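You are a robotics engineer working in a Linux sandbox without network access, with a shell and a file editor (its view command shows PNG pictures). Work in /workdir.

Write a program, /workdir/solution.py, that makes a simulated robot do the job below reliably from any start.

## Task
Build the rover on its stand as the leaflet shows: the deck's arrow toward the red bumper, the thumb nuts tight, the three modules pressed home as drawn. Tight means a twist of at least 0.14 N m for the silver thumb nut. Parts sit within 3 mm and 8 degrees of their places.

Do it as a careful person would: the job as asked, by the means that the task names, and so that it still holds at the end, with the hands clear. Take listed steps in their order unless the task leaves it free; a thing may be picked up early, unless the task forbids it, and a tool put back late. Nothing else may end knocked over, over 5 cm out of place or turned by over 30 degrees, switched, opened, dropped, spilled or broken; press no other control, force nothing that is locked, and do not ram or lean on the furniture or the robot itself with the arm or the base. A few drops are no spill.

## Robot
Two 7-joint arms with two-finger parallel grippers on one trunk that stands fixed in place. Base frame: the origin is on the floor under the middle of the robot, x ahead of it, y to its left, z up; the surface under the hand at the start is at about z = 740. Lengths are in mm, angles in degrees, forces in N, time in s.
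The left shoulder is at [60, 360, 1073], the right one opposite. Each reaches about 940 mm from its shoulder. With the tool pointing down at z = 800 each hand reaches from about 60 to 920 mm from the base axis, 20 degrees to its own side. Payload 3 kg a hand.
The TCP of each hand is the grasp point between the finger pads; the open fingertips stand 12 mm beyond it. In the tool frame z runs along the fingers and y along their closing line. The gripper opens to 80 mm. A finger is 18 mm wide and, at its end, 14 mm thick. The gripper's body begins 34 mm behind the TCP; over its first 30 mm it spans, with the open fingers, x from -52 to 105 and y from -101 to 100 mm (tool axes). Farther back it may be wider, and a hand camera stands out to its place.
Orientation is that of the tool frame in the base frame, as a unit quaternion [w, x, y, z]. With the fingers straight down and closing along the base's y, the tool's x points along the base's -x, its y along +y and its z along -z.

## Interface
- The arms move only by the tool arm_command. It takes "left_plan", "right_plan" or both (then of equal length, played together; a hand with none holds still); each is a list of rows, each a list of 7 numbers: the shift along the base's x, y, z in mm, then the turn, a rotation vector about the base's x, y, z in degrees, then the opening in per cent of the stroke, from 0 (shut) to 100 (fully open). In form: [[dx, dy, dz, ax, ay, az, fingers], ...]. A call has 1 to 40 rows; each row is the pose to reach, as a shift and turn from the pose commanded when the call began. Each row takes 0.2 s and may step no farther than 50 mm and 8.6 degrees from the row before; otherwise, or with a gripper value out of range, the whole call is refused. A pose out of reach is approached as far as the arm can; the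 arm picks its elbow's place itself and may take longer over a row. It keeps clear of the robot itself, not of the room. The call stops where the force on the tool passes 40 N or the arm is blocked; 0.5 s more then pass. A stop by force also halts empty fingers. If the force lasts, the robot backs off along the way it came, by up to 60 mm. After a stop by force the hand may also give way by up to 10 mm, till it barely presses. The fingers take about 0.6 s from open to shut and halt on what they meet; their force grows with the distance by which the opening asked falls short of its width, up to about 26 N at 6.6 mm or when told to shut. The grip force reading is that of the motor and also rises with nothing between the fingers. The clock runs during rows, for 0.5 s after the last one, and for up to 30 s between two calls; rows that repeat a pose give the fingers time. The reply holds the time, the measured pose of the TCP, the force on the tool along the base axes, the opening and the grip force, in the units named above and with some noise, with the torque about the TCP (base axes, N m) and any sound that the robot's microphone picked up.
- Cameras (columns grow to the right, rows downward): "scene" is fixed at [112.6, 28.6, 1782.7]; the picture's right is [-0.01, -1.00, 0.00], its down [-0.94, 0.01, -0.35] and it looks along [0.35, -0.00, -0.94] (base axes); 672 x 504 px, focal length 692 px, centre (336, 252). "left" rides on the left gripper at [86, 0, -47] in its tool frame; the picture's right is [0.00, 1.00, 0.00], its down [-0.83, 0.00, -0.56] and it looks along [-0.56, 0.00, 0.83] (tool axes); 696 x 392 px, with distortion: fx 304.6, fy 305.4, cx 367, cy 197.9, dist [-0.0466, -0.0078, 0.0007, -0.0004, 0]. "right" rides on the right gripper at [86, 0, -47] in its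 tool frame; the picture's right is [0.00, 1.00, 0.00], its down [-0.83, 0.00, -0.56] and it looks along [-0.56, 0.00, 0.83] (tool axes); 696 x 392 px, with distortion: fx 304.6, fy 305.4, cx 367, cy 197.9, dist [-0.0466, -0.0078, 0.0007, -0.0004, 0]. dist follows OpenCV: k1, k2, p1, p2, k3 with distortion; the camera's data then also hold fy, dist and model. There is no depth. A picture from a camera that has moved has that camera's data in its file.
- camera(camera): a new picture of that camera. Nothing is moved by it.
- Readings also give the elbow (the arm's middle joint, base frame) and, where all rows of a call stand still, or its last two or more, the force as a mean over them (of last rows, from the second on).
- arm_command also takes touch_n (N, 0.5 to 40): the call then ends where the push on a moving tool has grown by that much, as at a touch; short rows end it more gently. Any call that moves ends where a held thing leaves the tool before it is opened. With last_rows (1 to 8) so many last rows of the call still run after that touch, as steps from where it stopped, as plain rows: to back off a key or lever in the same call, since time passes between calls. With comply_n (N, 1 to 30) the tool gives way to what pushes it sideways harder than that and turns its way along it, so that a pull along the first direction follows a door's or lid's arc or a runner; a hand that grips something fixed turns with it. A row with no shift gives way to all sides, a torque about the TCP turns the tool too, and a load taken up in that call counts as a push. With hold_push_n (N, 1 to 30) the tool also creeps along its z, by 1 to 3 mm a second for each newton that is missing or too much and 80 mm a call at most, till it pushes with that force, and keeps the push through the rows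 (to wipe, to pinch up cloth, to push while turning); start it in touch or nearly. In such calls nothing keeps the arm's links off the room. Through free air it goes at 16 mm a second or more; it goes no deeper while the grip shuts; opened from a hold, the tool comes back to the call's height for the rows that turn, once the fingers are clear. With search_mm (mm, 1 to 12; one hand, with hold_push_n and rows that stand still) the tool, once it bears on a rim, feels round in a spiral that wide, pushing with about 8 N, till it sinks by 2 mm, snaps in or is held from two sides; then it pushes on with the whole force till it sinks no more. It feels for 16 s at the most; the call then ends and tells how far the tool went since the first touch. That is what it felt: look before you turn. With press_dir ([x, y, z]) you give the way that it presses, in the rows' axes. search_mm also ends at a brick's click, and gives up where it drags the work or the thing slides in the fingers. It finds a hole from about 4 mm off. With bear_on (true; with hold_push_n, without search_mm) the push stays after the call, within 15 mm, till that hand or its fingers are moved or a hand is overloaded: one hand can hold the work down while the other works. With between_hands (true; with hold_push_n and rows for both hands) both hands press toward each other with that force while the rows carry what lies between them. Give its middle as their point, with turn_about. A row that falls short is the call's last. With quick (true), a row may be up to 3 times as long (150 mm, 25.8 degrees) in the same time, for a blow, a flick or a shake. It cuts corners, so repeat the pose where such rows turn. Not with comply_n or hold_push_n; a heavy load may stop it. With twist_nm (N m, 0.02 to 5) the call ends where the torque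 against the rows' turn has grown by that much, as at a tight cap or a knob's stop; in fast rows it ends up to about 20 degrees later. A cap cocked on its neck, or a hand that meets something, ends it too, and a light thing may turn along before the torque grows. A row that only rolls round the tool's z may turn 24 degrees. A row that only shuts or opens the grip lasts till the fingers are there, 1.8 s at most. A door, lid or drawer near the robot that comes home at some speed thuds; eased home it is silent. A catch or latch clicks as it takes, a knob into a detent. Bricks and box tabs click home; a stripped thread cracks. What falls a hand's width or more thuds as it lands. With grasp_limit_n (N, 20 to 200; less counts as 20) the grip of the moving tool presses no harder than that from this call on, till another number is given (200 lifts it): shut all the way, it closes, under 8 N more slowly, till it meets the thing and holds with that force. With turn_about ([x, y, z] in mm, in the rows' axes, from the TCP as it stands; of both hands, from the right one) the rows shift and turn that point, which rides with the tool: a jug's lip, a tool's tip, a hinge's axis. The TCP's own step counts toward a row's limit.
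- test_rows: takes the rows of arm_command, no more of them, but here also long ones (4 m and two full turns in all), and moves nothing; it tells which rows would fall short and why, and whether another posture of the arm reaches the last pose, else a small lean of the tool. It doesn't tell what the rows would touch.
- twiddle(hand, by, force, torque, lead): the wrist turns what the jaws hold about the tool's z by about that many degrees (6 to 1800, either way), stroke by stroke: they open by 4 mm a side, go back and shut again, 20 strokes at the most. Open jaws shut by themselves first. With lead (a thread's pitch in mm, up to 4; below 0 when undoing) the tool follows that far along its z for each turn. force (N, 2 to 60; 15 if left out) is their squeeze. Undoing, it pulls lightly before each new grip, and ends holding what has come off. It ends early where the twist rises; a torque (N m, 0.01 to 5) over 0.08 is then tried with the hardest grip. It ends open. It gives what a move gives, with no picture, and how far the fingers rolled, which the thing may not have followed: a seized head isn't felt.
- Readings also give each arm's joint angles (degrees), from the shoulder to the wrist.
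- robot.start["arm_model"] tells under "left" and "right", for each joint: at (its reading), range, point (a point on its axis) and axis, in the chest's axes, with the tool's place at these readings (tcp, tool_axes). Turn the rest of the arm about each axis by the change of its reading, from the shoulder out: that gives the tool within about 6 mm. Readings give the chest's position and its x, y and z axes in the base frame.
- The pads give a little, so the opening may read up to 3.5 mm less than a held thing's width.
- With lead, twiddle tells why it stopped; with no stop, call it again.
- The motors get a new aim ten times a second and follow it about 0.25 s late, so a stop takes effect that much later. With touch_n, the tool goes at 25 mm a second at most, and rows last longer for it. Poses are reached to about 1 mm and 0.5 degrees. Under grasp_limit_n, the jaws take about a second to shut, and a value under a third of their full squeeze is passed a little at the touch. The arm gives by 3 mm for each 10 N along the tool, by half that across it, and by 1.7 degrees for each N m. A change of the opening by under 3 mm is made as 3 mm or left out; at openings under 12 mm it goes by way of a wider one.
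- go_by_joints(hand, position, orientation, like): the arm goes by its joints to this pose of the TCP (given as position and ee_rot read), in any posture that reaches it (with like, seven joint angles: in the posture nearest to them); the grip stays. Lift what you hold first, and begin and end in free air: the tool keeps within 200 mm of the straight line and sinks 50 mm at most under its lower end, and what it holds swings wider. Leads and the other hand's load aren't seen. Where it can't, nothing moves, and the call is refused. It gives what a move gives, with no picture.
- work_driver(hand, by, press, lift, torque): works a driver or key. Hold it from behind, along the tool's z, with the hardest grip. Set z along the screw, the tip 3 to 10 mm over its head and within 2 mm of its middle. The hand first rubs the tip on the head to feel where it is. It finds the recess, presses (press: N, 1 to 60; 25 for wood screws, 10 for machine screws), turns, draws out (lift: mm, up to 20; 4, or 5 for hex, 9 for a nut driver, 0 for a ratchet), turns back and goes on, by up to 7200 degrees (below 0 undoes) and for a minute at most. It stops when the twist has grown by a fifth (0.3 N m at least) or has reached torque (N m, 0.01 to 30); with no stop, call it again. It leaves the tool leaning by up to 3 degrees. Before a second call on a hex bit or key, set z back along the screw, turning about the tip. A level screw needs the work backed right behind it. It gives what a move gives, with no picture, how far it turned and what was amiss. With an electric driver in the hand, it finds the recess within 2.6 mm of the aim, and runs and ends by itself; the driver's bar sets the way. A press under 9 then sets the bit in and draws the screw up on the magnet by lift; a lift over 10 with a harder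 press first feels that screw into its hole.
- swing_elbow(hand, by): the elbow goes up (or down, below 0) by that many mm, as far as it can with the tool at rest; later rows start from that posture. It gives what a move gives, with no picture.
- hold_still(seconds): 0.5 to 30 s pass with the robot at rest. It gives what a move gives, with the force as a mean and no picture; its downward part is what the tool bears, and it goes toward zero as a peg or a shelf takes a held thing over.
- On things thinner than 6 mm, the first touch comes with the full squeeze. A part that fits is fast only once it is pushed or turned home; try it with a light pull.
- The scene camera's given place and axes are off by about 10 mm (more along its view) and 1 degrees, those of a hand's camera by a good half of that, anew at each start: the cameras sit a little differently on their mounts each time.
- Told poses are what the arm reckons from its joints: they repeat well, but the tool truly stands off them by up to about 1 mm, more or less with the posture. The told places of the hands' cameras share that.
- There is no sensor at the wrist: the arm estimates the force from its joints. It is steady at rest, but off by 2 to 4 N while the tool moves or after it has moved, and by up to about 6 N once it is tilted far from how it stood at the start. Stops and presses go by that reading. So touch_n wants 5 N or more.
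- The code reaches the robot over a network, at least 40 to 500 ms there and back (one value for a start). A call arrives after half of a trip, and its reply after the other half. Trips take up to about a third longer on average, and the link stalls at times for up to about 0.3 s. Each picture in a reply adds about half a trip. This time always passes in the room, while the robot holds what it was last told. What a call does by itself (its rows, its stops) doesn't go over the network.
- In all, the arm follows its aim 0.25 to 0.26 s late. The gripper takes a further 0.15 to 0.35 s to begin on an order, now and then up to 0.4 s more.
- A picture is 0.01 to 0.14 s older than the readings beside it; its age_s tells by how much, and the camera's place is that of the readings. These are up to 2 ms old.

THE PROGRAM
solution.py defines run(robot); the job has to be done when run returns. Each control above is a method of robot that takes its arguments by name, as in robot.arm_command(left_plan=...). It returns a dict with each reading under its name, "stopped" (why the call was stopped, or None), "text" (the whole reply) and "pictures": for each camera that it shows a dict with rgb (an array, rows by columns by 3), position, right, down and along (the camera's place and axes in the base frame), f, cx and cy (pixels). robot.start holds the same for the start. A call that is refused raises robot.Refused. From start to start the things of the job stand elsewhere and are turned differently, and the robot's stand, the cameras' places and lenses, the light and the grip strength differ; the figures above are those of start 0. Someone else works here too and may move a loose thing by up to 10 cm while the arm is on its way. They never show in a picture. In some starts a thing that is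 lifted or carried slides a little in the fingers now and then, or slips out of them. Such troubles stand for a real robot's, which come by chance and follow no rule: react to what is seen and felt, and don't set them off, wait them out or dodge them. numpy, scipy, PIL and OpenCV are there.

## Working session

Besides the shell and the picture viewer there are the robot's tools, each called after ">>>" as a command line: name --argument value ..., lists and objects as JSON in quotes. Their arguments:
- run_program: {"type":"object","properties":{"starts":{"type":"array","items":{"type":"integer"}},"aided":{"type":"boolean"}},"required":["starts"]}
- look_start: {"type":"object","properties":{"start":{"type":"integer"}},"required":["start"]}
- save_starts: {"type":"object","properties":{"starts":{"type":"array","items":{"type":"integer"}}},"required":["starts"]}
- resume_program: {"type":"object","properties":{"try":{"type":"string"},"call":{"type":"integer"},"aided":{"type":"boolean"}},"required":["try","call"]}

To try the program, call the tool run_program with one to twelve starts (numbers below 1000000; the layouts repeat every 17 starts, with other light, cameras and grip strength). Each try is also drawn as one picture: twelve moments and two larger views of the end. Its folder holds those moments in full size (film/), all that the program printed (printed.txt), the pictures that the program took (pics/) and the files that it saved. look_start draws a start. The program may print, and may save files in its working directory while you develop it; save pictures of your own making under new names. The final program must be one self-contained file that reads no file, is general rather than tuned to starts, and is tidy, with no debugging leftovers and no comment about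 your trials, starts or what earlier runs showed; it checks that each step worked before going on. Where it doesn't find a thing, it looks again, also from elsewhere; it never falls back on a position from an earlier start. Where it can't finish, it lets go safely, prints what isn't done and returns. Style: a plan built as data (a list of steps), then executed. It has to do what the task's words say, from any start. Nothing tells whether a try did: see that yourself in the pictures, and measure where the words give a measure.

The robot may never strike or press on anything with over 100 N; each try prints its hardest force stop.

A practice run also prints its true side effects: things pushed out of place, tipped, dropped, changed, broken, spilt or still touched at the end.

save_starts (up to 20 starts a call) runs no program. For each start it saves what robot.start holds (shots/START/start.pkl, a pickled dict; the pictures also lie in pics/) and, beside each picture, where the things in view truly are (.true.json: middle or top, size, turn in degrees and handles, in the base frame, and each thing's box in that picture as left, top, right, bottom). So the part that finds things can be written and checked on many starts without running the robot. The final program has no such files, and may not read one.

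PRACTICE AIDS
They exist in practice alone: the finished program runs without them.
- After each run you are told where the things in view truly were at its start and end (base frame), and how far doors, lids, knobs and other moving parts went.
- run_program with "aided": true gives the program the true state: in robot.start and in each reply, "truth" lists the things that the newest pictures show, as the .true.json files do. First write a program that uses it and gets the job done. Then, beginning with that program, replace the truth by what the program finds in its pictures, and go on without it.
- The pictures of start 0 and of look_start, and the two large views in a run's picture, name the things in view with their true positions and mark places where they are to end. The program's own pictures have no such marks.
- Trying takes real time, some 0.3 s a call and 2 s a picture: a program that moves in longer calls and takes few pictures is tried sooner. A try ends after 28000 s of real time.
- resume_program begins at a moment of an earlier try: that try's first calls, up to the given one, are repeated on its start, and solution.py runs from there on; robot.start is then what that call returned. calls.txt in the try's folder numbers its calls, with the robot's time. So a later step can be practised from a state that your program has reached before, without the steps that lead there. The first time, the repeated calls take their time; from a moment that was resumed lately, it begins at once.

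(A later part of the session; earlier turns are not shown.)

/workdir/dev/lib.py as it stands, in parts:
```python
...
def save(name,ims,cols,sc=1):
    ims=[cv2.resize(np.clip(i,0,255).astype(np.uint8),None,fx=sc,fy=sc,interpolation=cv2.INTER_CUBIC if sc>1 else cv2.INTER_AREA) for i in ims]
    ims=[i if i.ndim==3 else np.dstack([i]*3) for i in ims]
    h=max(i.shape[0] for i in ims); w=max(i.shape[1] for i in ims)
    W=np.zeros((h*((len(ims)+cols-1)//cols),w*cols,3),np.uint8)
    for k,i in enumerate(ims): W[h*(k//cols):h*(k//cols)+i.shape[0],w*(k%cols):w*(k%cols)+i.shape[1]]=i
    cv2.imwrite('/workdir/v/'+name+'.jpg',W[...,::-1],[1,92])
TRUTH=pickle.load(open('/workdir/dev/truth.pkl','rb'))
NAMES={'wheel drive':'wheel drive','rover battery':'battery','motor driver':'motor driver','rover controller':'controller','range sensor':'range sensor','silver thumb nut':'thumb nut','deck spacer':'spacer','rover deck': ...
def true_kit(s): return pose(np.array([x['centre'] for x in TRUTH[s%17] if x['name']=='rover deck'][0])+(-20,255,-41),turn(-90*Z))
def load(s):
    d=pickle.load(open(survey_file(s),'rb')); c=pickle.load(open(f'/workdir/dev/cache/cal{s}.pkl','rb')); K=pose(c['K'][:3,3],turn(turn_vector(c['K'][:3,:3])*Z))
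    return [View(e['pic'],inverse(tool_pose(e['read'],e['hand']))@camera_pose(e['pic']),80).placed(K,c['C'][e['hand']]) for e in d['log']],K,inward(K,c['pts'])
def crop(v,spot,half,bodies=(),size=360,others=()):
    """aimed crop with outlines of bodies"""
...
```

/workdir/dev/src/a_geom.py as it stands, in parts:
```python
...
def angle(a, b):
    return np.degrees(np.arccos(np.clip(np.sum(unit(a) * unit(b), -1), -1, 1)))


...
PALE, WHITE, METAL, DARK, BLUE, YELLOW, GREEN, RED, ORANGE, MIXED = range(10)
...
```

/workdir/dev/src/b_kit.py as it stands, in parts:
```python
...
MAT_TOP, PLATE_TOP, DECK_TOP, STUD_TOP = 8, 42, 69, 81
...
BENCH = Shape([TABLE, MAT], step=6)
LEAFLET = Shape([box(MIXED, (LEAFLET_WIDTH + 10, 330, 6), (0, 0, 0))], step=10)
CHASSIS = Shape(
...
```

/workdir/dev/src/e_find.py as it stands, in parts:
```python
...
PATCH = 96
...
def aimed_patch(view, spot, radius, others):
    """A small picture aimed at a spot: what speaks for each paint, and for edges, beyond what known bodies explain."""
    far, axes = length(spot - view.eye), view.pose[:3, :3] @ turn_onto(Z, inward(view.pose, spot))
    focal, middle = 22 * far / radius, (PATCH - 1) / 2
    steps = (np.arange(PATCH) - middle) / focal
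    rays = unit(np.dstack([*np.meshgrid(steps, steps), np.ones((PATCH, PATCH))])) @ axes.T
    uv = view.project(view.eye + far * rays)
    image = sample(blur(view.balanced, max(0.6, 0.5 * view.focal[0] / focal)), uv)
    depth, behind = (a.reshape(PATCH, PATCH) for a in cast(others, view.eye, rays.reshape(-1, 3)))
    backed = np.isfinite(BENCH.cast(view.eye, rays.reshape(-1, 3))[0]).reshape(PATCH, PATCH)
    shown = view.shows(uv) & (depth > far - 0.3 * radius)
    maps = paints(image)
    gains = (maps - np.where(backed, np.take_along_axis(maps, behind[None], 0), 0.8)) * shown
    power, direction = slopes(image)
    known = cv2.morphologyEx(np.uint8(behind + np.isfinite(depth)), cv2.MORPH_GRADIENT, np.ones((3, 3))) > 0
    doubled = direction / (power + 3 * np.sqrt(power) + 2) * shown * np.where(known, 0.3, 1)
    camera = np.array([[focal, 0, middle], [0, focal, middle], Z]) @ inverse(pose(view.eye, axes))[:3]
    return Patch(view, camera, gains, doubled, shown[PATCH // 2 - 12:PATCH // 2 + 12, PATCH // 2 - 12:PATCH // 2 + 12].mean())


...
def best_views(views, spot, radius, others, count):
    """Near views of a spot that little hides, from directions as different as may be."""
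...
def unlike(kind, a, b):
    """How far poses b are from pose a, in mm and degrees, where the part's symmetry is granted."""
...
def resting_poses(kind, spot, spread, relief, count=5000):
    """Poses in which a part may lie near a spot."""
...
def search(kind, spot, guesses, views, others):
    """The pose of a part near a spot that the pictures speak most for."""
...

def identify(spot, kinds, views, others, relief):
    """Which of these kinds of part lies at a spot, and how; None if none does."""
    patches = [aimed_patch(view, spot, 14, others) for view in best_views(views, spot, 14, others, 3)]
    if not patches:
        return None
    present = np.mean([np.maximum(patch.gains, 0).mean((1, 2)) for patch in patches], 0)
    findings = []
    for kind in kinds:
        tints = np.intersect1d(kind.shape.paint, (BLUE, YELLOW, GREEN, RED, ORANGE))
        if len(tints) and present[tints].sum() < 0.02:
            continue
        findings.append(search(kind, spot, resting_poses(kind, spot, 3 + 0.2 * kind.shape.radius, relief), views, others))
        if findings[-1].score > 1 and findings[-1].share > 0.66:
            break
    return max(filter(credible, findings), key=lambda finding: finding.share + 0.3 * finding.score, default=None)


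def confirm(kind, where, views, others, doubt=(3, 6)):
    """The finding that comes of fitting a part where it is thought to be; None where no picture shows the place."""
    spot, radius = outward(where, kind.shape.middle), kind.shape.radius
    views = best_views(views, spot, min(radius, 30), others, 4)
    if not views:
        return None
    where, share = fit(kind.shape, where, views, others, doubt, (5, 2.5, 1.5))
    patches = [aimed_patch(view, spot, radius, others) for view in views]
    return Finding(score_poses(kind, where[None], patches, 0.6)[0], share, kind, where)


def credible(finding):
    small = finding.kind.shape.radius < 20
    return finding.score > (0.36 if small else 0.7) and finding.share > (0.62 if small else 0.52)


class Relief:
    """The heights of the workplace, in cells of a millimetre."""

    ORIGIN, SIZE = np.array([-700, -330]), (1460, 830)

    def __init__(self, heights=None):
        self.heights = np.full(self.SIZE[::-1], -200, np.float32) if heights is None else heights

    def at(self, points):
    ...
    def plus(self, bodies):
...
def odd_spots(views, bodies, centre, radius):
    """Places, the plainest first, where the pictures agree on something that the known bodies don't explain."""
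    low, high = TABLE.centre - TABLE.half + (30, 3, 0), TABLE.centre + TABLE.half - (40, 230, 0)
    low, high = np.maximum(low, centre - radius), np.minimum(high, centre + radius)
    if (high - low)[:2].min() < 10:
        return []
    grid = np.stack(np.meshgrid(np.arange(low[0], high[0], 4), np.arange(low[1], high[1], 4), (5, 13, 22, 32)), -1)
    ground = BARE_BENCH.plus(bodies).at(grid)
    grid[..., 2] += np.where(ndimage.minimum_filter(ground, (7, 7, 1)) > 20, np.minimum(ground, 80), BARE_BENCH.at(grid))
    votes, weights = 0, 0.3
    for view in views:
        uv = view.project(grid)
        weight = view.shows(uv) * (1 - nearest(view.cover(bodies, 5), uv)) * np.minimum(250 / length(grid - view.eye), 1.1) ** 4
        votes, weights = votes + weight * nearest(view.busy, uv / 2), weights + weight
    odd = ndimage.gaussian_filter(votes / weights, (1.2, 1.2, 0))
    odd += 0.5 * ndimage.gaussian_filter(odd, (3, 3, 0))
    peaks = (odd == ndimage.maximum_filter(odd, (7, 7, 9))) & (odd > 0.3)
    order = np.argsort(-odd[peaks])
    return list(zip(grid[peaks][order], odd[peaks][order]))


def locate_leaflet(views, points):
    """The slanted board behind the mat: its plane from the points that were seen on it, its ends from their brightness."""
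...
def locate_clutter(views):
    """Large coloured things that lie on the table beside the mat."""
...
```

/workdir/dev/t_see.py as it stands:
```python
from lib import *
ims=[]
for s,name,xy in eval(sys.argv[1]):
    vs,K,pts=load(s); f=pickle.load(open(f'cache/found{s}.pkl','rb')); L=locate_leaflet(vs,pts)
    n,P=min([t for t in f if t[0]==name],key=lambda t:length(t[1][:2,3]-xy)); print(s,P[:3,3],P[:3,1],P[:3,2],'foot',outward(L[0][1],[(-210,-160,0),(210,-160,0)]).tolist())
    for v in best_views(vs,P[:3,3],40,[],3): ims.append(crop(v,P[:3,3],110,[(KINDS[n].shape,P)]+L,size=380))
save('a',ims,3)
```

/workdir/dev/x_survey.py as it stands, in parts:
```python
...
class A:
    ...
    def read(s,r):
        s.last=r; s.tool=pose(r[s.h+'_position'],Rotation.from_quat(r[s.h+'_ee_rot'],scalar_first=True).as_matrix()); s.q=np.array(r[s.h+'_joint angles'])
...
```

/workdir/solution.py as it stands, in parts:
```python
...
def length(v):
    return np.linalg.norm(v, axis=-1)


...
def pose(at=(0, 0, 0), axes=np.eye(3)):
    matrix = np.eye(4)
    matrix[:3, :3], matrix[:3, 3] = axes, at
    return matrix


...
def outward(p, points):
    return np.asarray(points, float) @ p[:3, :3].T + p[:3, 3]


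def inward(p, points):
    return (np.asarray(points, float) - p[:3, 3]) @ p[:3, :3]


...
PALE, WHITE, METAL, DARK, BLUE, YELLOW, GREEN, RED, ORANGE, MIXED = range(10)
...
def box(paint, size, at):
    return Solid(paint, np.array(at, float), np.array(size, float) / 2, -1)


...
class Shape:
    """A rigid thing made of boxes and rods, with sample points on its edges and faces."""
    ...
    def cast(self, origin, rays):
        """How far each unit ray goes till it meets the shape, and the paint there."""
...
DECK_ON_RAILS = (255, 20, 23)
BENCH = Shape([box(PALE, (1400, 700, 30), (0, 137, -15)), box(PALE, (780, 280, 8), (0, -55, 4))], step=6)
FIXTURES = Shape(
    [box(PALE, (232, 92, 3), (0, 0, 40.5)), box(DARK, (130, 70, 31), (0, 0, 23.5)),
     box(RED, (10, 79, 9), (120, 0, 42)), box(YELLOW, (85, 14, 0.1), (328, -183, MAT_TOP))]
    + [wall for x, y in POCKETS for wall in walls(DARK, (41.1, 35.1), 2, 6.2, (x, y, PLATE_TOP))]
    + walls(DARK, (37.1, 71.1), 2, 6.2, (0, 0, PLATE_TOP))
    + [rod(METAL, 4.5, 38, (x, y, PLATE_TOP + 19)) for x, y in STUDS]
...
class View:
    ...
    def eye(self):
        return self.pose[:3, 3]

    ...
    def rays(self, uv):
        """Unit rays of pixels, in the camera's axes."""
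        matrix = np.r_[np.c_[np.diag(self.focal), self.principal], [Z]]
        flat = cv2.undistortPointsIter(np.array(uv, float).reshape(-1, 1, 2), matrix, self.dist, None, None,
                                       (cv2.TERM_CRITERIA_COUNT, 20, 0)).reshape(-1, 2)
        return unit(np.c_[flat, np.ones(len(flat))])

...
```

View /workdir/v/a.jpg

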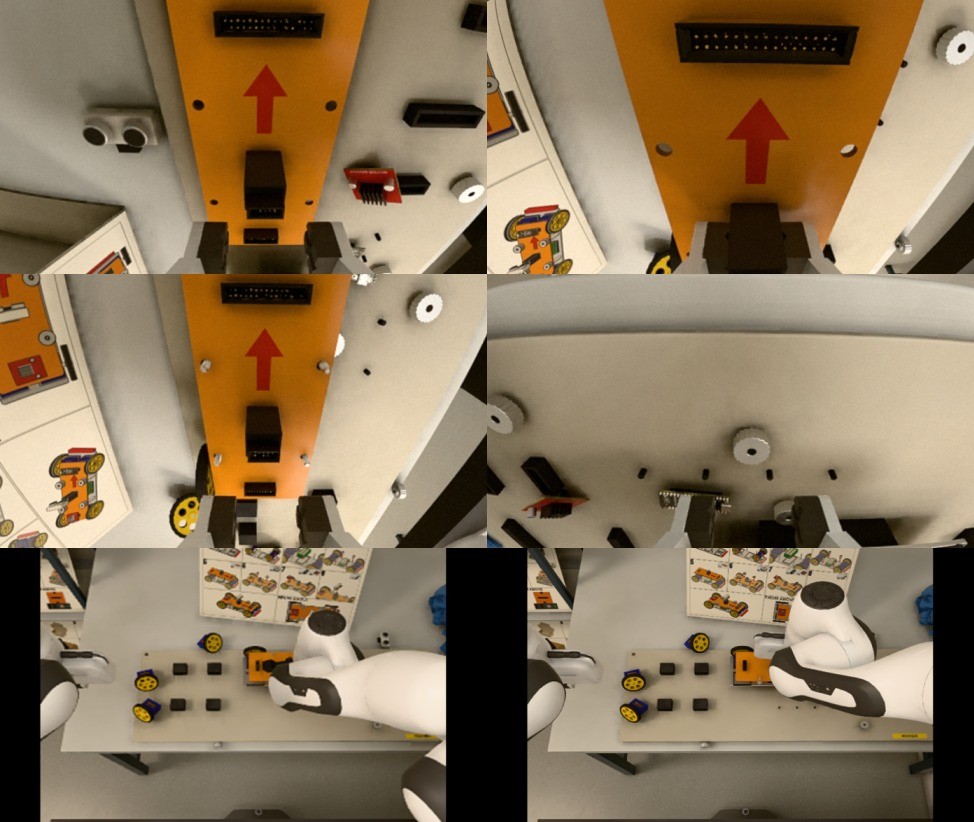

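```bash
cd /workdir/dev
cat > src/h_scene.py <<'E'


# ---------------------------------------------------------------- what lies where

class Thing:
    """One part: where it was last seen, the seat that it has been put in, and how often it has been set aside."""

    def __init__(self, kind, where):
        self.kind, self.pose, self.seat, self.stopovers = kind, where, None, 0

    @property
    def body(self):
        return self.kind.shape, self.pose

    @property
    def spot(self):
        return outward(self.pose, self.kind.shape.middle)


class Scene:
    """The fixed bodies, the parts, and strange things that are only to be kept clear of."""

    def __init__(self, surroundings=()):
        self.fixed, self.things, self.strangers = [(FIXTURES, np.eye(4)), *surroundings], [], []
        self.ground, self.reliefs = BARE_BENCH.plus(self.fixed), {}

    def bodies(self, but=None):
        return self.fixed + [thing.body for thing in self.things if thing is not but]

    def relief(self, but=None):
        bodies = self.bodies(but)[len(self.fixed):] + self.strangers
        key = np.array([where for _, where in bodies]).tobytes()
        if key not in self.reliefs:
            self.reliefs = dict([*self.reliefs.items(), (key, self.ground.plus(bodies))][-2:])
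        return self.reliefs[key]

    def loose(self, kind):
        return [thing for thing in self.things if thing.kind is kind and thing.seat is None]

    def seated(self, seat):
        return next((thing for thing in self.things if thing.seat is seat), None)

    def missing(self):
        return [kind for kind in KINDS.values() if sum(thing.kind is kind for thing in self.things) < kind.count]

    def distance(self, spot):
        """How far a spot is from the nearest known part."""
        return min([thing.kind.shape.distance(inward(thing.pose, [spot]))[0] for thing in self.things], default=np.inf)

    def update(self, views, centre=0 * X, radius=1000):
        """Checks the loose parts round a place against new pictures, and looks there for those that are missing."""
        for thing in [thing for thing in self.things if thing.seat is None and length(thing.spot - centre) < radius]:
            finding = confirm(thing.kind, thing.pose, views, self.bodies(thing))
            if finding and credible(finding):
                thing.pose = finding.pose
            elif finding:
                self.things.remove(thing)
        unexplained = []
        for spot, strength in odd_spots(views, self.bodies(), centre, radius)[:60]:
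            if self.distance(spot) > 9:
                kinds = [kind for kind in self.missing() if strength > 0.42]
                finding = kinds and identify(spot, kinds, views, self.bodies(), self.relief())
                if finding:
                    self.things.append(Thing(finding.kind, finding.pose))
                elif strength > 0.7:
                    unexplained.append(spot)
        return [spot for spot in unexplained if self.distance(spot) > 25]
E
cat > t_scene.py <<'E'
from lib import *
for s in eval(sys.argv[1]):
    vs,K,pts=load(s); t0=time.time(); S=Scene(locate_leaflet(vs,pts)+locate_clutter(vs)); S.things.append(Thing(KINDS['deck'],pose(DECK_ON_RAILS)))
    un=S.update(vs); t1=time.time(); S.relief().wider
    print(s,f'{t1-t0:.0f}s {time.time()-t1:.2f}',[k.name for k in S.missing()],[u.astype(int).tolist() for u in un],flush=True)
E
python t_scene.py "range(0,17,2)" > /tmp/a.txt 2>&1 & python t_scene.py "range(1,17,2)" > /tmp/b.txt 2>&1; wait; cat /tmp/a.txt /tmp/b.txt; cat t_find.py | head -30; python - <<'E'
import pickle
T=pickle.load(open('/workdir/dev/truth.pkl','rb'))
print({x['name'] for l in T.values() for x in l})
E
```

```text
0 10s 0.05 [] []
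2 8s 0.03 [] []
4 8s 0.03 [] []
6 9s 0.02 ['controller'] [[126, 110, 13], [90, 30, 74]]
8 8s 0.02 ['controller'] [[78, 90, 13]]
10 8s 0.02 ['range sensor'] [[346, -78, 40], [350, -110, 40]]
12 6s 0.03 [] [[-374, 70, 13], [298, 42, 54]]
14 8s 0.03 [] [[-374, 70, 13]]
16 6s 0.03 [] []
1 9s 0.04 [] []
3 9s 0.02 ['controller'] [[54, 90, 5], [78, 22, 74]]
5 8s 0.03 [] [[78, 22, 74], [334, 18, 63]]
7 7s 0.03 [] []
9 6s 0.03 [] []
11 5s 0.03 [] [[210, -10, 54], [-378, 70, 13]]
13 5s 0.03 [] [[-374, 70, 13]]
15 6s 0.03 [] []
from lib import *
for s in eval(sys.argv[1]):
    vs,K,pts=load(s); t=time.time()
    B0=[(FIXTURES,np.eye(4)),(DECK,pose(DECK_ON_RAILS))]+locate_leaflet(pts)+locate_clutter(vs); R=BARE_BENCH.plus(B0)
    found=[]; n=0
    for rnd in range(2):
        B=B0+[(f.kind.shape,f.pose) for f in found]
        if len(found)==16: break
        for p in odd_spots(vs,B,BARE_BENCH)[0][:30 if rnd==0 else 8]:
            miss=[k for k in list(KINDS.values())[:7] if sum(f.kind is k for f in found)<k.count]
            if not miss: break
            if any(f.kind.shape.distance(inward(f.pose,[p]))[0]<9 for f in found): continue
            f=identify(p,miss,vs,B0+[(f.kind.shape,f.pose) for f in found],R); n+=1
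            if f: found.append(f)
    pickle.dump([(f.kind.name,f.pose) for f in found],open(f'cache/found{s}.pkl','wb'))
    out=[]; errs=[]
    for f in found:
        tr=[x for x in TRUTH[s] if NAMES.get(x['name'])==f.kind.name]; c=outward(f.pose,f.kind.shape.middle); tilt=angle(f.pose[:3,2],Z)
        txt=f'{f.kind.name[:3]}({c[0]:.0f},{c[1]:.0f}) {f.score:.2f}/{f.share:.2f} t{tilt:.0f}'
        if not tr: out.append(txt); continue
        d=length(inward(true_kit(s),[x['centre'] for x in tr])-c); x=tr[d.argmin()]; errs.append(d.min()); Pb=K@f.pose
        dy=(np.degrees(np.arctan2(Pb[1,0],Pb[0,0]))-x['yaw']+180)%360-180; dt=tilt-x['tilt']
        if f.kind.name=='spacer': dt=min(abs(dt),abs(180-tilt-x['tilt']))
        if f.kind.name=='battery': dy=(dy+90)%180-90
        if len(f.kind.alike)>2: dy=0
        if d.min()>2.2 or abs(dt)>4 or abs(dy)>4 or f.share<.68: out.append(txt+f' !d{d.min():.1f} dt{dt:.0f} dy{dy:.0f}')
    lost=[(NAMES[x['name']][:3],inward(K,x['centre']).astype(int).tolist()) for x in TRUTH[s] if x['name'] in NAMES and x['name']!='rover deck' and min(length(inward(K,x['centre'])-f.pose[:3,3]) for f in found)>14]
    print(s,len(found),n,f'{time.time()-t:.0f}s err {np.median(errs):.1f}','; '.join(out),'LOST' if lost else '',*lost,flush=True)
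{'rover battery', 'deck spacer', 'range sensor', 'silver thumb nut', 'rover controller', 'rover deck', 'motor driver', 'wheel drive', 'rover chassis'}
```

```bash
cd /workdir/dev && cat > t_con.py <<'E'
from lib import *
for s in eval(sys.argv[1]):
    vs,K,pts=load(s); S=Scene(); S.things=[Thing(KINDS['deck'],pose(DECK_ON_RAILS))]+[Thing(KINDS[n],p) for n,p in pickle.load(open(f'cache/found{s}.pkl','rb'))]
    if s==10: S.things.append(Thing(KINDS['range sensor'],pose((342,-95,29))))
    out=[]
    for t in S.things:
        if t.kind.name not in sys.argv[2]: continue
        B=S.bodies(t); c=confirm(t.kind,t.pose,vs,B); o=f'{t.kind.name[:3]} {c.score:.2f}/{c.share:.2f}:'
        for k in (t.kind,t.kind,KINDS['spacer'],KINDS['thumb nut']):
            f=search(k,t.spot,resting_poses(k,t.spot+RANDOM.normal(size=3)*3,3+.2*k.shape.radius,S.relief(t)),vs,B); o+=f' {f.score:.2f}/{f.share:.2f}'+('!' if k is t.kind and max(unlike(k,t.pose,f.pose))>8 else '')
        out.append(o)
    print(s,' | '.join(out),flush=True)
E
python t_con.py "range(0,17,2)" "controller range sensor" > /tmp/a.txt 2>&1 & python t_con.py "range(1,17,2)" "controller range sensor" > /tmp/b.txt 2>&1; wait; cat /tmp/a.txt /tmp/b.txt
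```

```text
0 con 0.85/0.71: 0.86/0.71 0.86/0.70 0.43/0.56 0.45/0.57 | ran 1.77/0.63: 1.78/0.63 1.79/0.65 0.87/0.55 0.96/0.54
2 con 1.05/0.78: 1.04/0.76 1.03/0.75 0.62/0.60 0.65/0.52 | ran 1.51/0.69: 1.51/0.68 1.50/0.69 0.79/0.52 0.80/0.44
4 ran 1.71/0.65: 1.72/0.65 1.70/0.66 0.89/0.58 0.92/0.49 | con 1.19/0.79: 1.20/0.77 1.17/0.55! 0.65/0.67 0.71/0.64
6 ran 1.55/0.53: 1.52/0.53 1.44/0.53 0.78/0.47 0.82/0.43 | con 0.80/0.57: 1.03/0.33! 1.01/0.35! 0.59/0.54 0.45/0.50
8 con 1.18/0.69: 1.23/0.57 1.17/0.55 0.66/0.67 0.61/0.58 | ran 1.92/0.74: 1.97/0.76 1.92/0.68 0.80/0.55 0.86/0.48
10 con 1.32/0.76: 1.32/0.76 1.33/0.76 0.54/0.58 0.60/0.58 | ran 0.43/0.69: 0.44/0.68 0.45/0.69 0.53/0.30 0.52/0.30
12 con 1.13/0.76: 1.14/0.75 1.16/0.76 0.44/0.67 0.57/0.57 | ran 1.56/0.73: 1.53/0.69 1.52/0.71 0.86/0.54 0.96/0.54
14 ran 1.89/0.68: 1.90/0.68 1.91/0.68 0.81/0.53 0.86/0.47 | con 0.71/0.75: 0.76/0.75 0.69/0.75 0.00/0.00 0.00/0.00
16 con 1.30/0.79: 1.32/0.79 1.33/0.79 0.53/0.63 0.60/0.52 | ran 1.69/0.76: 1.70/0.76 1.70/0.72 0.79/0.47 0.91/0.46
1 con 0.89/0.67: 0.98/0.70 0.99/0.69 0.50/0.63 0.56/0.54 | ran 1.54/0.56: 1.55/0.56 1.54/0.59 0.78/0.48 0.69/0.36
3 ran 1.52/0.71: 1.52/0.71 1.52/0.66 0.74/0.39 0.75/0.42 | con 1.18/0.76: 1.16/0.76 1.18/0.76 0.80/0.71 0.65/0.59
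5 con 1.33/0.63: 1.33/0.62 1.30/0.63 0.64/0.60 0.66/0.60 | ran 1.52/0.64: 1.52/0.65 1.52/0.65 0.81/0.51 0.75/0.45
7 ran 1.59/0.61: 1.64/0.57 1.66/0.56 0.88/0.45 0.91/0.43 | con 1.05/0.64: 1.07/0.64 1.07/0.65 0.52/0.57 0.50/0.53
9 ran 1.79/0.75: 1.80/0.73 1.80/0.74 0.89/0.57 1.04/0.59 | con 1.06/0.77: 1.03/0.76 1.05/0.77 0.00/0.00 0.42/0.45
11 ran 1.42/0.77: 1.36/0.77 1.42/0.78 0.86/0.58 0.87/0.47 | con 1.43/0.80: 1.42/0.80 1.42/0.73 0.64/0.70 0.68/0.62
13 con 1.16/0.70: 1.11/0.67 1.07/0.68 0.72/0.69 0.65/0.52 | ran 1.65/0.68: 1.66/0.68 1.66/0.68 0.84/0.50 0.90/0.46
15 con 0.99/0.81: 0.99/0.80 0.99/0.78 0.50/0.57 0.68/0.56 | ran 1.66/0.67: 1.67/0.67 1.71/0.62 0.87/0.53 0.88/0.42
```

```bash
cd /workdir/dev && python - <<'E'
p='src/e_find.py'; s=open(p).read()
old=s[s.index("    findings = []\n    for kind in kinds:"):s.index("def confirm")]
s=s.replace(old,'''    findings = []
    for kind in kinds:
        tints = np.intersect1d(kind.shape.paint, (BLUE, YELLOW, GREEN, RED, ORANGE))
        if len(tints) and present[tints].sum() < 0.02:
            continue
        findings.append(search(kind, spot, resting_poses(kind, spot, 3 + 0.2 * kind.shape.radius, relief), views, others))
        for _ in range(2):
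            if findings[-1].score > 0.6 and findings[-1].share < 0.68 and not kind.round:
                middle = outward(findings[-1].pose, kind.shape.middle)
                findings.append(search(kind, middle, resting_poses(kind, middle, 2.5, relief), views, others))
        if findings[-1].score > 1 and findings[-1].share > 0.68 and not kind.round:
            break
    best = max(filter(credible, findings), key=merit, default=None)
    return best if best and max(finding.score for finding in findings) < best.score + 0.4 else None


''')
old=s[s.index("def credible"):s.index("class Relief")]
s=s.replace(old,'''def merit(finding):
    return finding.share + 0.3 * finding.score


def credible(finding):
    plain_to_see = finding.score > 0.7 and not finding.kind.round
    return finding.score > 0.34 and finding.share > (0.5 if plain_to_see else 0.62)


''')
open(p,'w').write(s)
p='src/h_scene.py'; s=open(p).read()
s=s.replace('''"""The fixed bodies, the parts, and strange things that are only to be kept clear of."""''','''"""The fixed bodies on the table, and the parts that have been found."""''')
s=s.replace("self.fixed, self.things, self.strangers = [(FIXTURES, np.eye(4)), *surroundings], [], []","self.fixed, self.things = [(FIXTURES, np.eye(4)), *surroundings], []").replace(" + self.strangers","")
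s=s.replace('''    """One part: where it was last seen, the seat that it has been put in, and how often it has been set aside."""

    def __init__(self, kind, where):
        self.kind, self.pose, self.seat, self.stopovers = kind, where, None, 0
''','''    """One part: where and how well it was last seen, the seat that it is in, and how often it has been set aside."""

    def __init__(self, kind, where, sure=1.0):
        self.kind, self.pose, self.sure, self.seat, self.stopovers = kind, where, sure, None, 0
''')
s=s[:s.index("    def update")]+'''    def explain(self, spots, views, any_kind=False):
        """Looks for parts at spots; where a kind then has one too many, its least sure one goes. Gives the spots left."""
        for spot in list(spots):
            if self.missing() and self.distance(spot) > 9:
                kinds = [kind for kind in KINDS.values() if kind in self.missing() or any_kind and self.loose(kind)]
                finding = identify(spot, kinds, views, self.bodies(), self.relief())
                if finding:
                    surplus = finding.kind not in self.missing()
                    self.things.append(Thing(finding.kind, finding.pose, merit(finding)))
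                    if surplus:
                        weakest = min(self.loose(finding.kind), key=lambda thing: thing.sure)
                        self.things.remove(weakest)
                        spots = [weakest.spot] + spots
        return [spot for spot in spots if self.distance(spot) > 9]

    def update(self, views, centre=0 * X, radius=1000):
        """Checks the loose parts round a place against new pictures, and looks there for those that are missing.

        Gives the spots where something else seems to lie.
        """
        for thing in [thing for thing in self.things if thing.seat is None and length(thing.spot - centre) < radius]:
            finding = confirm(thing.kind, thing.pose, views, self.bodies(thing))
            if finding and credible(finding):
                thing.pose, thing.sure = finding.pose, merit(finding)
            elif finding:
                self.things.remove(thing)
        spots = self.explain(odd_spots(views, self.bodies(), centre, radius)[:50], views)
        return self.explain(self.explain(spots[:5], views, any_kind=True), views)
'''
open(p,'w').write(s)
p='src/e_find.py'; s=open(p).read()
s=s.replace('''(odd > 0.3)
    order = np.argsort(-odd[peaks])
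    return list(zip(grid[peaks][order], odd[peaks][order]))''','''(odd > 0.4)
    return list(grid[peaks][np.argsort(-odd[peaks])])''')
open(p,'w').write(s)
E
cat > t_scene.py <<'E'
from lib import *
def judge(S,s,K):
    out=[]
    for f in S.things:
        tr=[x for x in TRUTH[s%17] if NAMES.get(x['name'])==f.kind.name]; c=f.spot; tilt=angle(f.pose[:3,2],Z)
        if not tr: continue
        d=length(inward(true_kit(s),[x['centre'] for x in tr])-c); x=tr[d.argmin()]; Pb=K@f.pose
        dy=(np.degrees(np.arctan2(Pb[1,0],Pb[0,0]))-x['yaw']+180+180*(f.kind.name=='wheel drive'))%360-180; dt=tilt-x['tilt']
        if f.kind.name=='spacer': dt=min(abs(dt),abs(180-tilt-x['tilt']))
        if f.kind.name=='battery': dy=(dy+90)%180-90
        if f.kind.round: dy=0
        if d.min()>3 or abs(dt)>8 or abs(dy)>8: out.append(f'{f.kind.name[:3]}({c[0]:.0f},{c[1]:.0f}) {f.sure:.2f} d{d.min():.1f} dt{dt:.0f} dy{dy:.0f}')
    return out
if __name__=='__main__':
  for s in eval(sys.argv[1]):
    vs,K,pts=load(s); t0=time.time(); S=Scene(locate_leaflet(vs,pts)+locate_clutter(vs)); S.things.append(Thing(KINDS['deck'],pose(DECK_ON_RAILS)))
    un=S.update(vs); t1=time.time()
    print(s,f'{t1-t0:.0f}s',[k.name for k in S.missing()],len(un),judge(S,s,K),flush=True)
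E
python t_scene.py "range(0,17,2)" > /tmp/a.txt 2>&1 & python t_scene.py "range(1,17,2)" > /tmp/b.txt 2>&1; wait; cat /tmp/a.txt /tmp/b.txt
```

```text
0 11s [] 3 []
2 9s [] 1 []
4 9s [] 4 []
6 20s [] 4 ['con(81,48) 1.19 d52.0 dt124 dy6']
8 9s [] 5 []
10 16s [] 3 []
12 6s [] 3 []
14 14s [] 4 []
16 6s [] 5 []
1 10s [] 2 []
3 8s [] 5 []
5 9s [] 5 []
7 9s [] 5 []
9 14s [] 6 ['con(59,49) 1.14 d267.3 dt173 dy88']
11 7s [] 4 []
13 8s [] 2 []
15 8s [] 3 ['spa(162,117) 0.82 d2.2 dt9 dy0']
```

```bash
cd /workdir/dev && python - <<'E'
p='src/e_find.py'; s=open(p).read()
s=s.replace('''    plain_to_see = finding.score > 0.7 and not finding.kind.round
    return finding.score > 0.34 and finding.share > (0.5 if plain_to_see else 0.62)
''','''    pale, plain_to_see = finding.kind.shape.paint[0] <= METAL, finding.score > 0.7 and not finding.kind.round
    return finding.score > (0.34 if pale else 0.62) and finding.share > (0.5 if plain_to_see else 0.62)
''')
s=s.replace('''    best = max(filter(credible, findings), key=merit, default=None)
''','''    findings = [finding for finding in findings if sunk(finding.kind, finding.pose, others) < 0.15]
    best = max(filter(credible, findings), key=merit, default=None)
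''')
s=s.replace('''def identify(''','''def sunk(kind, where, others):
    """The share of a part that would lie deep within the bench or other bodies."""
    points = outward(where, kind.skin)
    return np.any([shape.distance(inward(at, points)) < -2.5 + 2 * (shape is FIXTURES and not kind.round)
                   for shape, at in [(BENCH, np.eye(4)), *others]], 0).mean()


def identify(''').replace(" + 2 * (shape is FIXTURES and not kind.round)\n                   for"," for")
open(p,'w').write(s)
E
cat > /tmp/t.py <<'E'
from lib import *
_i=identify
def identify(*a):
    f=_i(*a)
    if f and f.kind.name=='controller': print(a[0],f.score,f.share,f.pose[:3,3],sunk(f.kind,f.pose,a[3])); ims.extend(crop(v,f.pose[:3,3],50,[(f.kind.shape,f.pose)],size=300,others=a[3]) for v in best_views(a[2],a[0],28,a[3],4))
    return f
import lib; lib.identify=identify; ims=[]
for s in (6,9):
    vs,K,pts=load(s); S=Scene(locate_leaflet(vs,pts)+locate_clutter(vs)); S.things.append(Thing(KINDS['deck'],pose(DECK_ON_RAILS))); S.update(vs)
save('a',ims,4)
E
PYTHONPATH=. python /tmp/t.py
```

```text
Traceback (most recent call last):
  File "/tmp/t.py", line 1, in <module>
    from lib import *
  File "/workdir/dev/lib.py", line 3, in <module>
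    for _f in sorted(glob.glob('/workdir/dev/src/*.py')): exec(compile(open(_f).read(),_f,'exec'))
                                                          ~~~~^^^^^^^^^^^^^^^^^^^^^^^^^^^^^^^^^^^^
  File "/workdir/dev/src/a_geom.py", line 9, in <module>
    import cv2
ModuleNotFoundError: No module named 'cv2'
```

View /workdir/v/a.jpg

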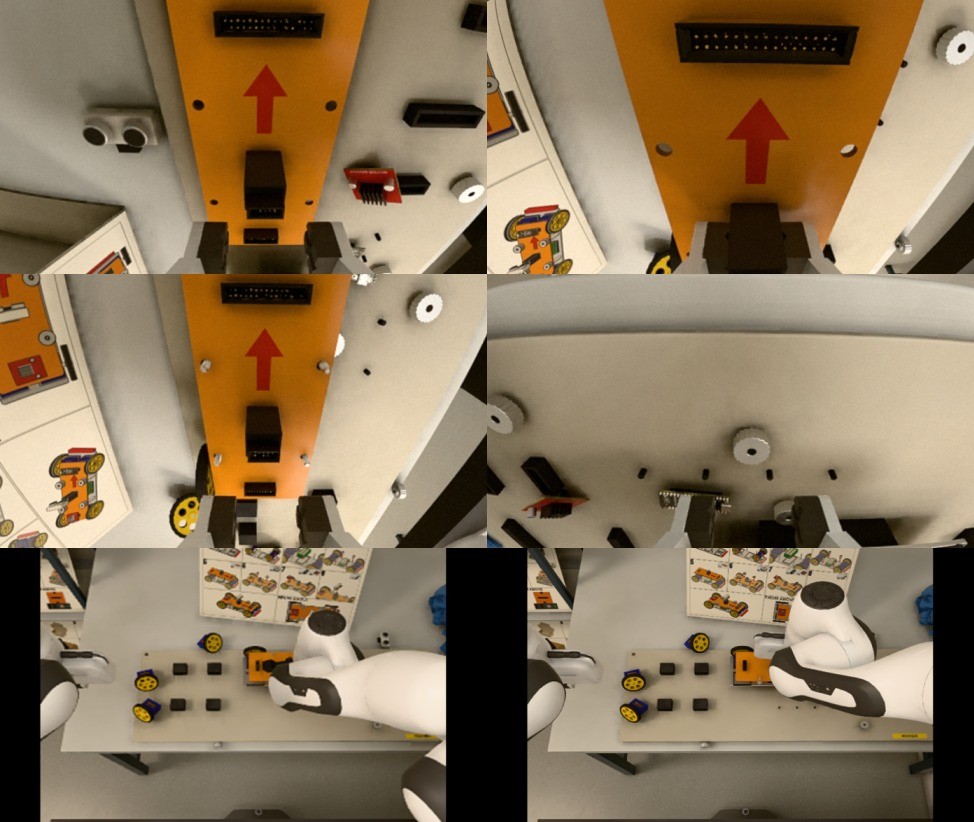

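```bash
cd /workdir/dev && cp /tmp/t.py t_tmp.py && python t_tmp.py
```

```text
[90. 30. 74.] 1.5187446467873607 0.5847733600493944 [85.92 48.71 12.36] 0.0
[74. 98.  5.] 0.9486687790101834 0.5365596509282221 [64.22 96.28  8.25] 0.0
[18. 62. 13.] 1.9774479242051632 0.5167904859762468 [54.54 49.01 14.1 ] 0.0
[18. 62. 13.] 2.2377899148010303 0.54641553321148 [-23.46  48.04  11.84] 0.0
[286. -74.  30.] 1.043196965072962 0.766058082160175 [285.45 -95.7   22.  ] 0.0
[ 290. -106.   30.] 0.9313949398580552 0.773318248559642 [285.41 -95.59  22.41] 0.0
```

```bash
cd /workdir/dev && python - <<'E'
p='src/e_find.py'; s=open(p).read()
s=s.replace('''    backed = np.isfinite(BENCH.cast(view.eye, rays.reshape(-1, 3))[0]).reshape(PATCH, PATCH)
''','''    backed, shaded = (np.isfinite(s.cast(view.eye, rays.reshape(-1, 3))[0]).reshape(PATCH, PATCH) for s in (BENCH, SHADE))
    backed &= ~shaded | np.isfinite(depth)
''')
open(p,'w').write(s)
p='src/b_kit.py'; s=open(p).read()
s=s.replace("LEAFLET = Shape(","SHADE = Shape([box(DARK, (256, 128, 1), (0, 0, MAT_TOP))])\nLEAFLET = Shape(")
open(p,'w').write(s)
E
python t_scene.py "range(0,17,2)" > /tmp/a.txt 2>&1 & python t_scene.py "range(1,17,2)" > /tmp/b.txt 2>&1; wait; cat /tmp/a.txt /tmp/b.txt | tr '\n' ';'; grep -n "stopped\|text" ../runs/006_start0/solution.py | head; grep -v "^move\|^snap" ../runs/006_start0/printed.txt | cut -c1-260 | grep -i "stop\|sound\|heard\|touch" | head -8
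```

```text
0 14s [] 3 [];2 12s [] 1 [];4 13s [] 4 [];6 15s [] 4 [];8 9s [] 5 [];10 10s [] 5 [];12 9s [] 3 [];14 13s [] 5 [];16 11s [] 5 [];1 12s [] 2 [];3 11s [] 5 [];5 12s [] 5 [];7 13s [] 4 [];9 11s [] 5 [];11 9s [] 4 [];13 9s [] 2 [];15 10s [] 3 [];20:        print('move',h,np.round(p,1),'->',s.last[h+'_position'],s.last['stopped'],s.last[h+'_joint angles'],list(s.last.get('pictures',{})),'real %.2f'%(time.time()-t))
37:        r=s.last; extra=[l for l in r['text'].split('\n') if not l.startswith(('left','right','chest','time_s'))]
45:        s.cmd[h]=s.pose(h) if s.last['stopped'] or 'hold_push_n' in kw else (np.array(p,float),R)
46:        if tag or s.last['stopped']: s.say(h,'%s %s'%(tag,np.round(p,1)))
wheel at [419.9 192.2 773.4] t 8.7 [417.0, 196.0, 783.1] F [-0.9, -1.3, 0.9] M [0.28, -0.09, -0.03] op 53.7 0.1 q7 -134.7 ['stops so far: 1, the hardest at 50 N', 'stopped in row 5 (left hand): the force on the tool passed its limit at 50 N (the readings are f
shut [417.  196.  783.1] t 10.8 [417.2, 195.9, 783.2] F [1.5, -2.1, -0.4] M [0.27, -0.08, -0.13] op 39.1 25.5 q7 -134.7 ['stops so far: 1, the hardest at 50 N'] real 4.7
lifted [419.9 192.2 900. ] t 14.2 [419.5, 192.4, 899.9] F [0.8, -0.2, -2.6] M [0.1, -0.11, -0.12] op 39.1 25.9 q7 -88.7 ['stops so far: 1, the hardest at 50 N'] real 1.9
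hover [584.2  16.5 812. ] t 19.0 [584.1, 16.5, 812.3] F [1.3, 0.4, 0.2] M [-0.04, -0.03, 0.04] op 39.1 26.1 q7 19.0 ['stops so far: 1, the hardest at 50 N'] real 2.6
touch [584.2  16.5 799. ] t 20.9 [584.0, 16.8, 812.2] F [1.3, -0.1, 0.5] M [0.03, 0.01, 0.0] op 39.1 25.7 q7 19.1 ['stops so far: 1, the hardest at 50 N', "stopped in row 2 (left hand): the force on the tool changed by as much as was asked; the commanded pose 
still [584.   16.8 812.2] t 22.2 [584.1, 16.8, 812.3] F [1.1, 0.1, 0.7] M [0.04, 0.0, 0.0] op 39.1 25.6 q7 19.0 ['stops so far: 1, the hardest at 50 N'] real 2.3
search [584.   16.8 812.2] t 39.8 [583.0, 16.8, 807.7] F [1.3, -2.3, 7.2] M [-0.23, -0.2, -0.06] op 39.1 25.7 q7 16.5 ['the left tool went since the first touch: [-1.3, 0.0, -4.3]', 'stops so far: 1, the hardest at 50 N'] real 35.9
open [583.   16.8 807.7] t 43.3 [582.9, 16.6, 808.0] F [0.3, -0.3, -1.5] M [0.01, -0.15, -0.01] op 46.2 0.1 q7 16.7 ['stops so far: 1, the hardest at 50 N'] real 4.1
```

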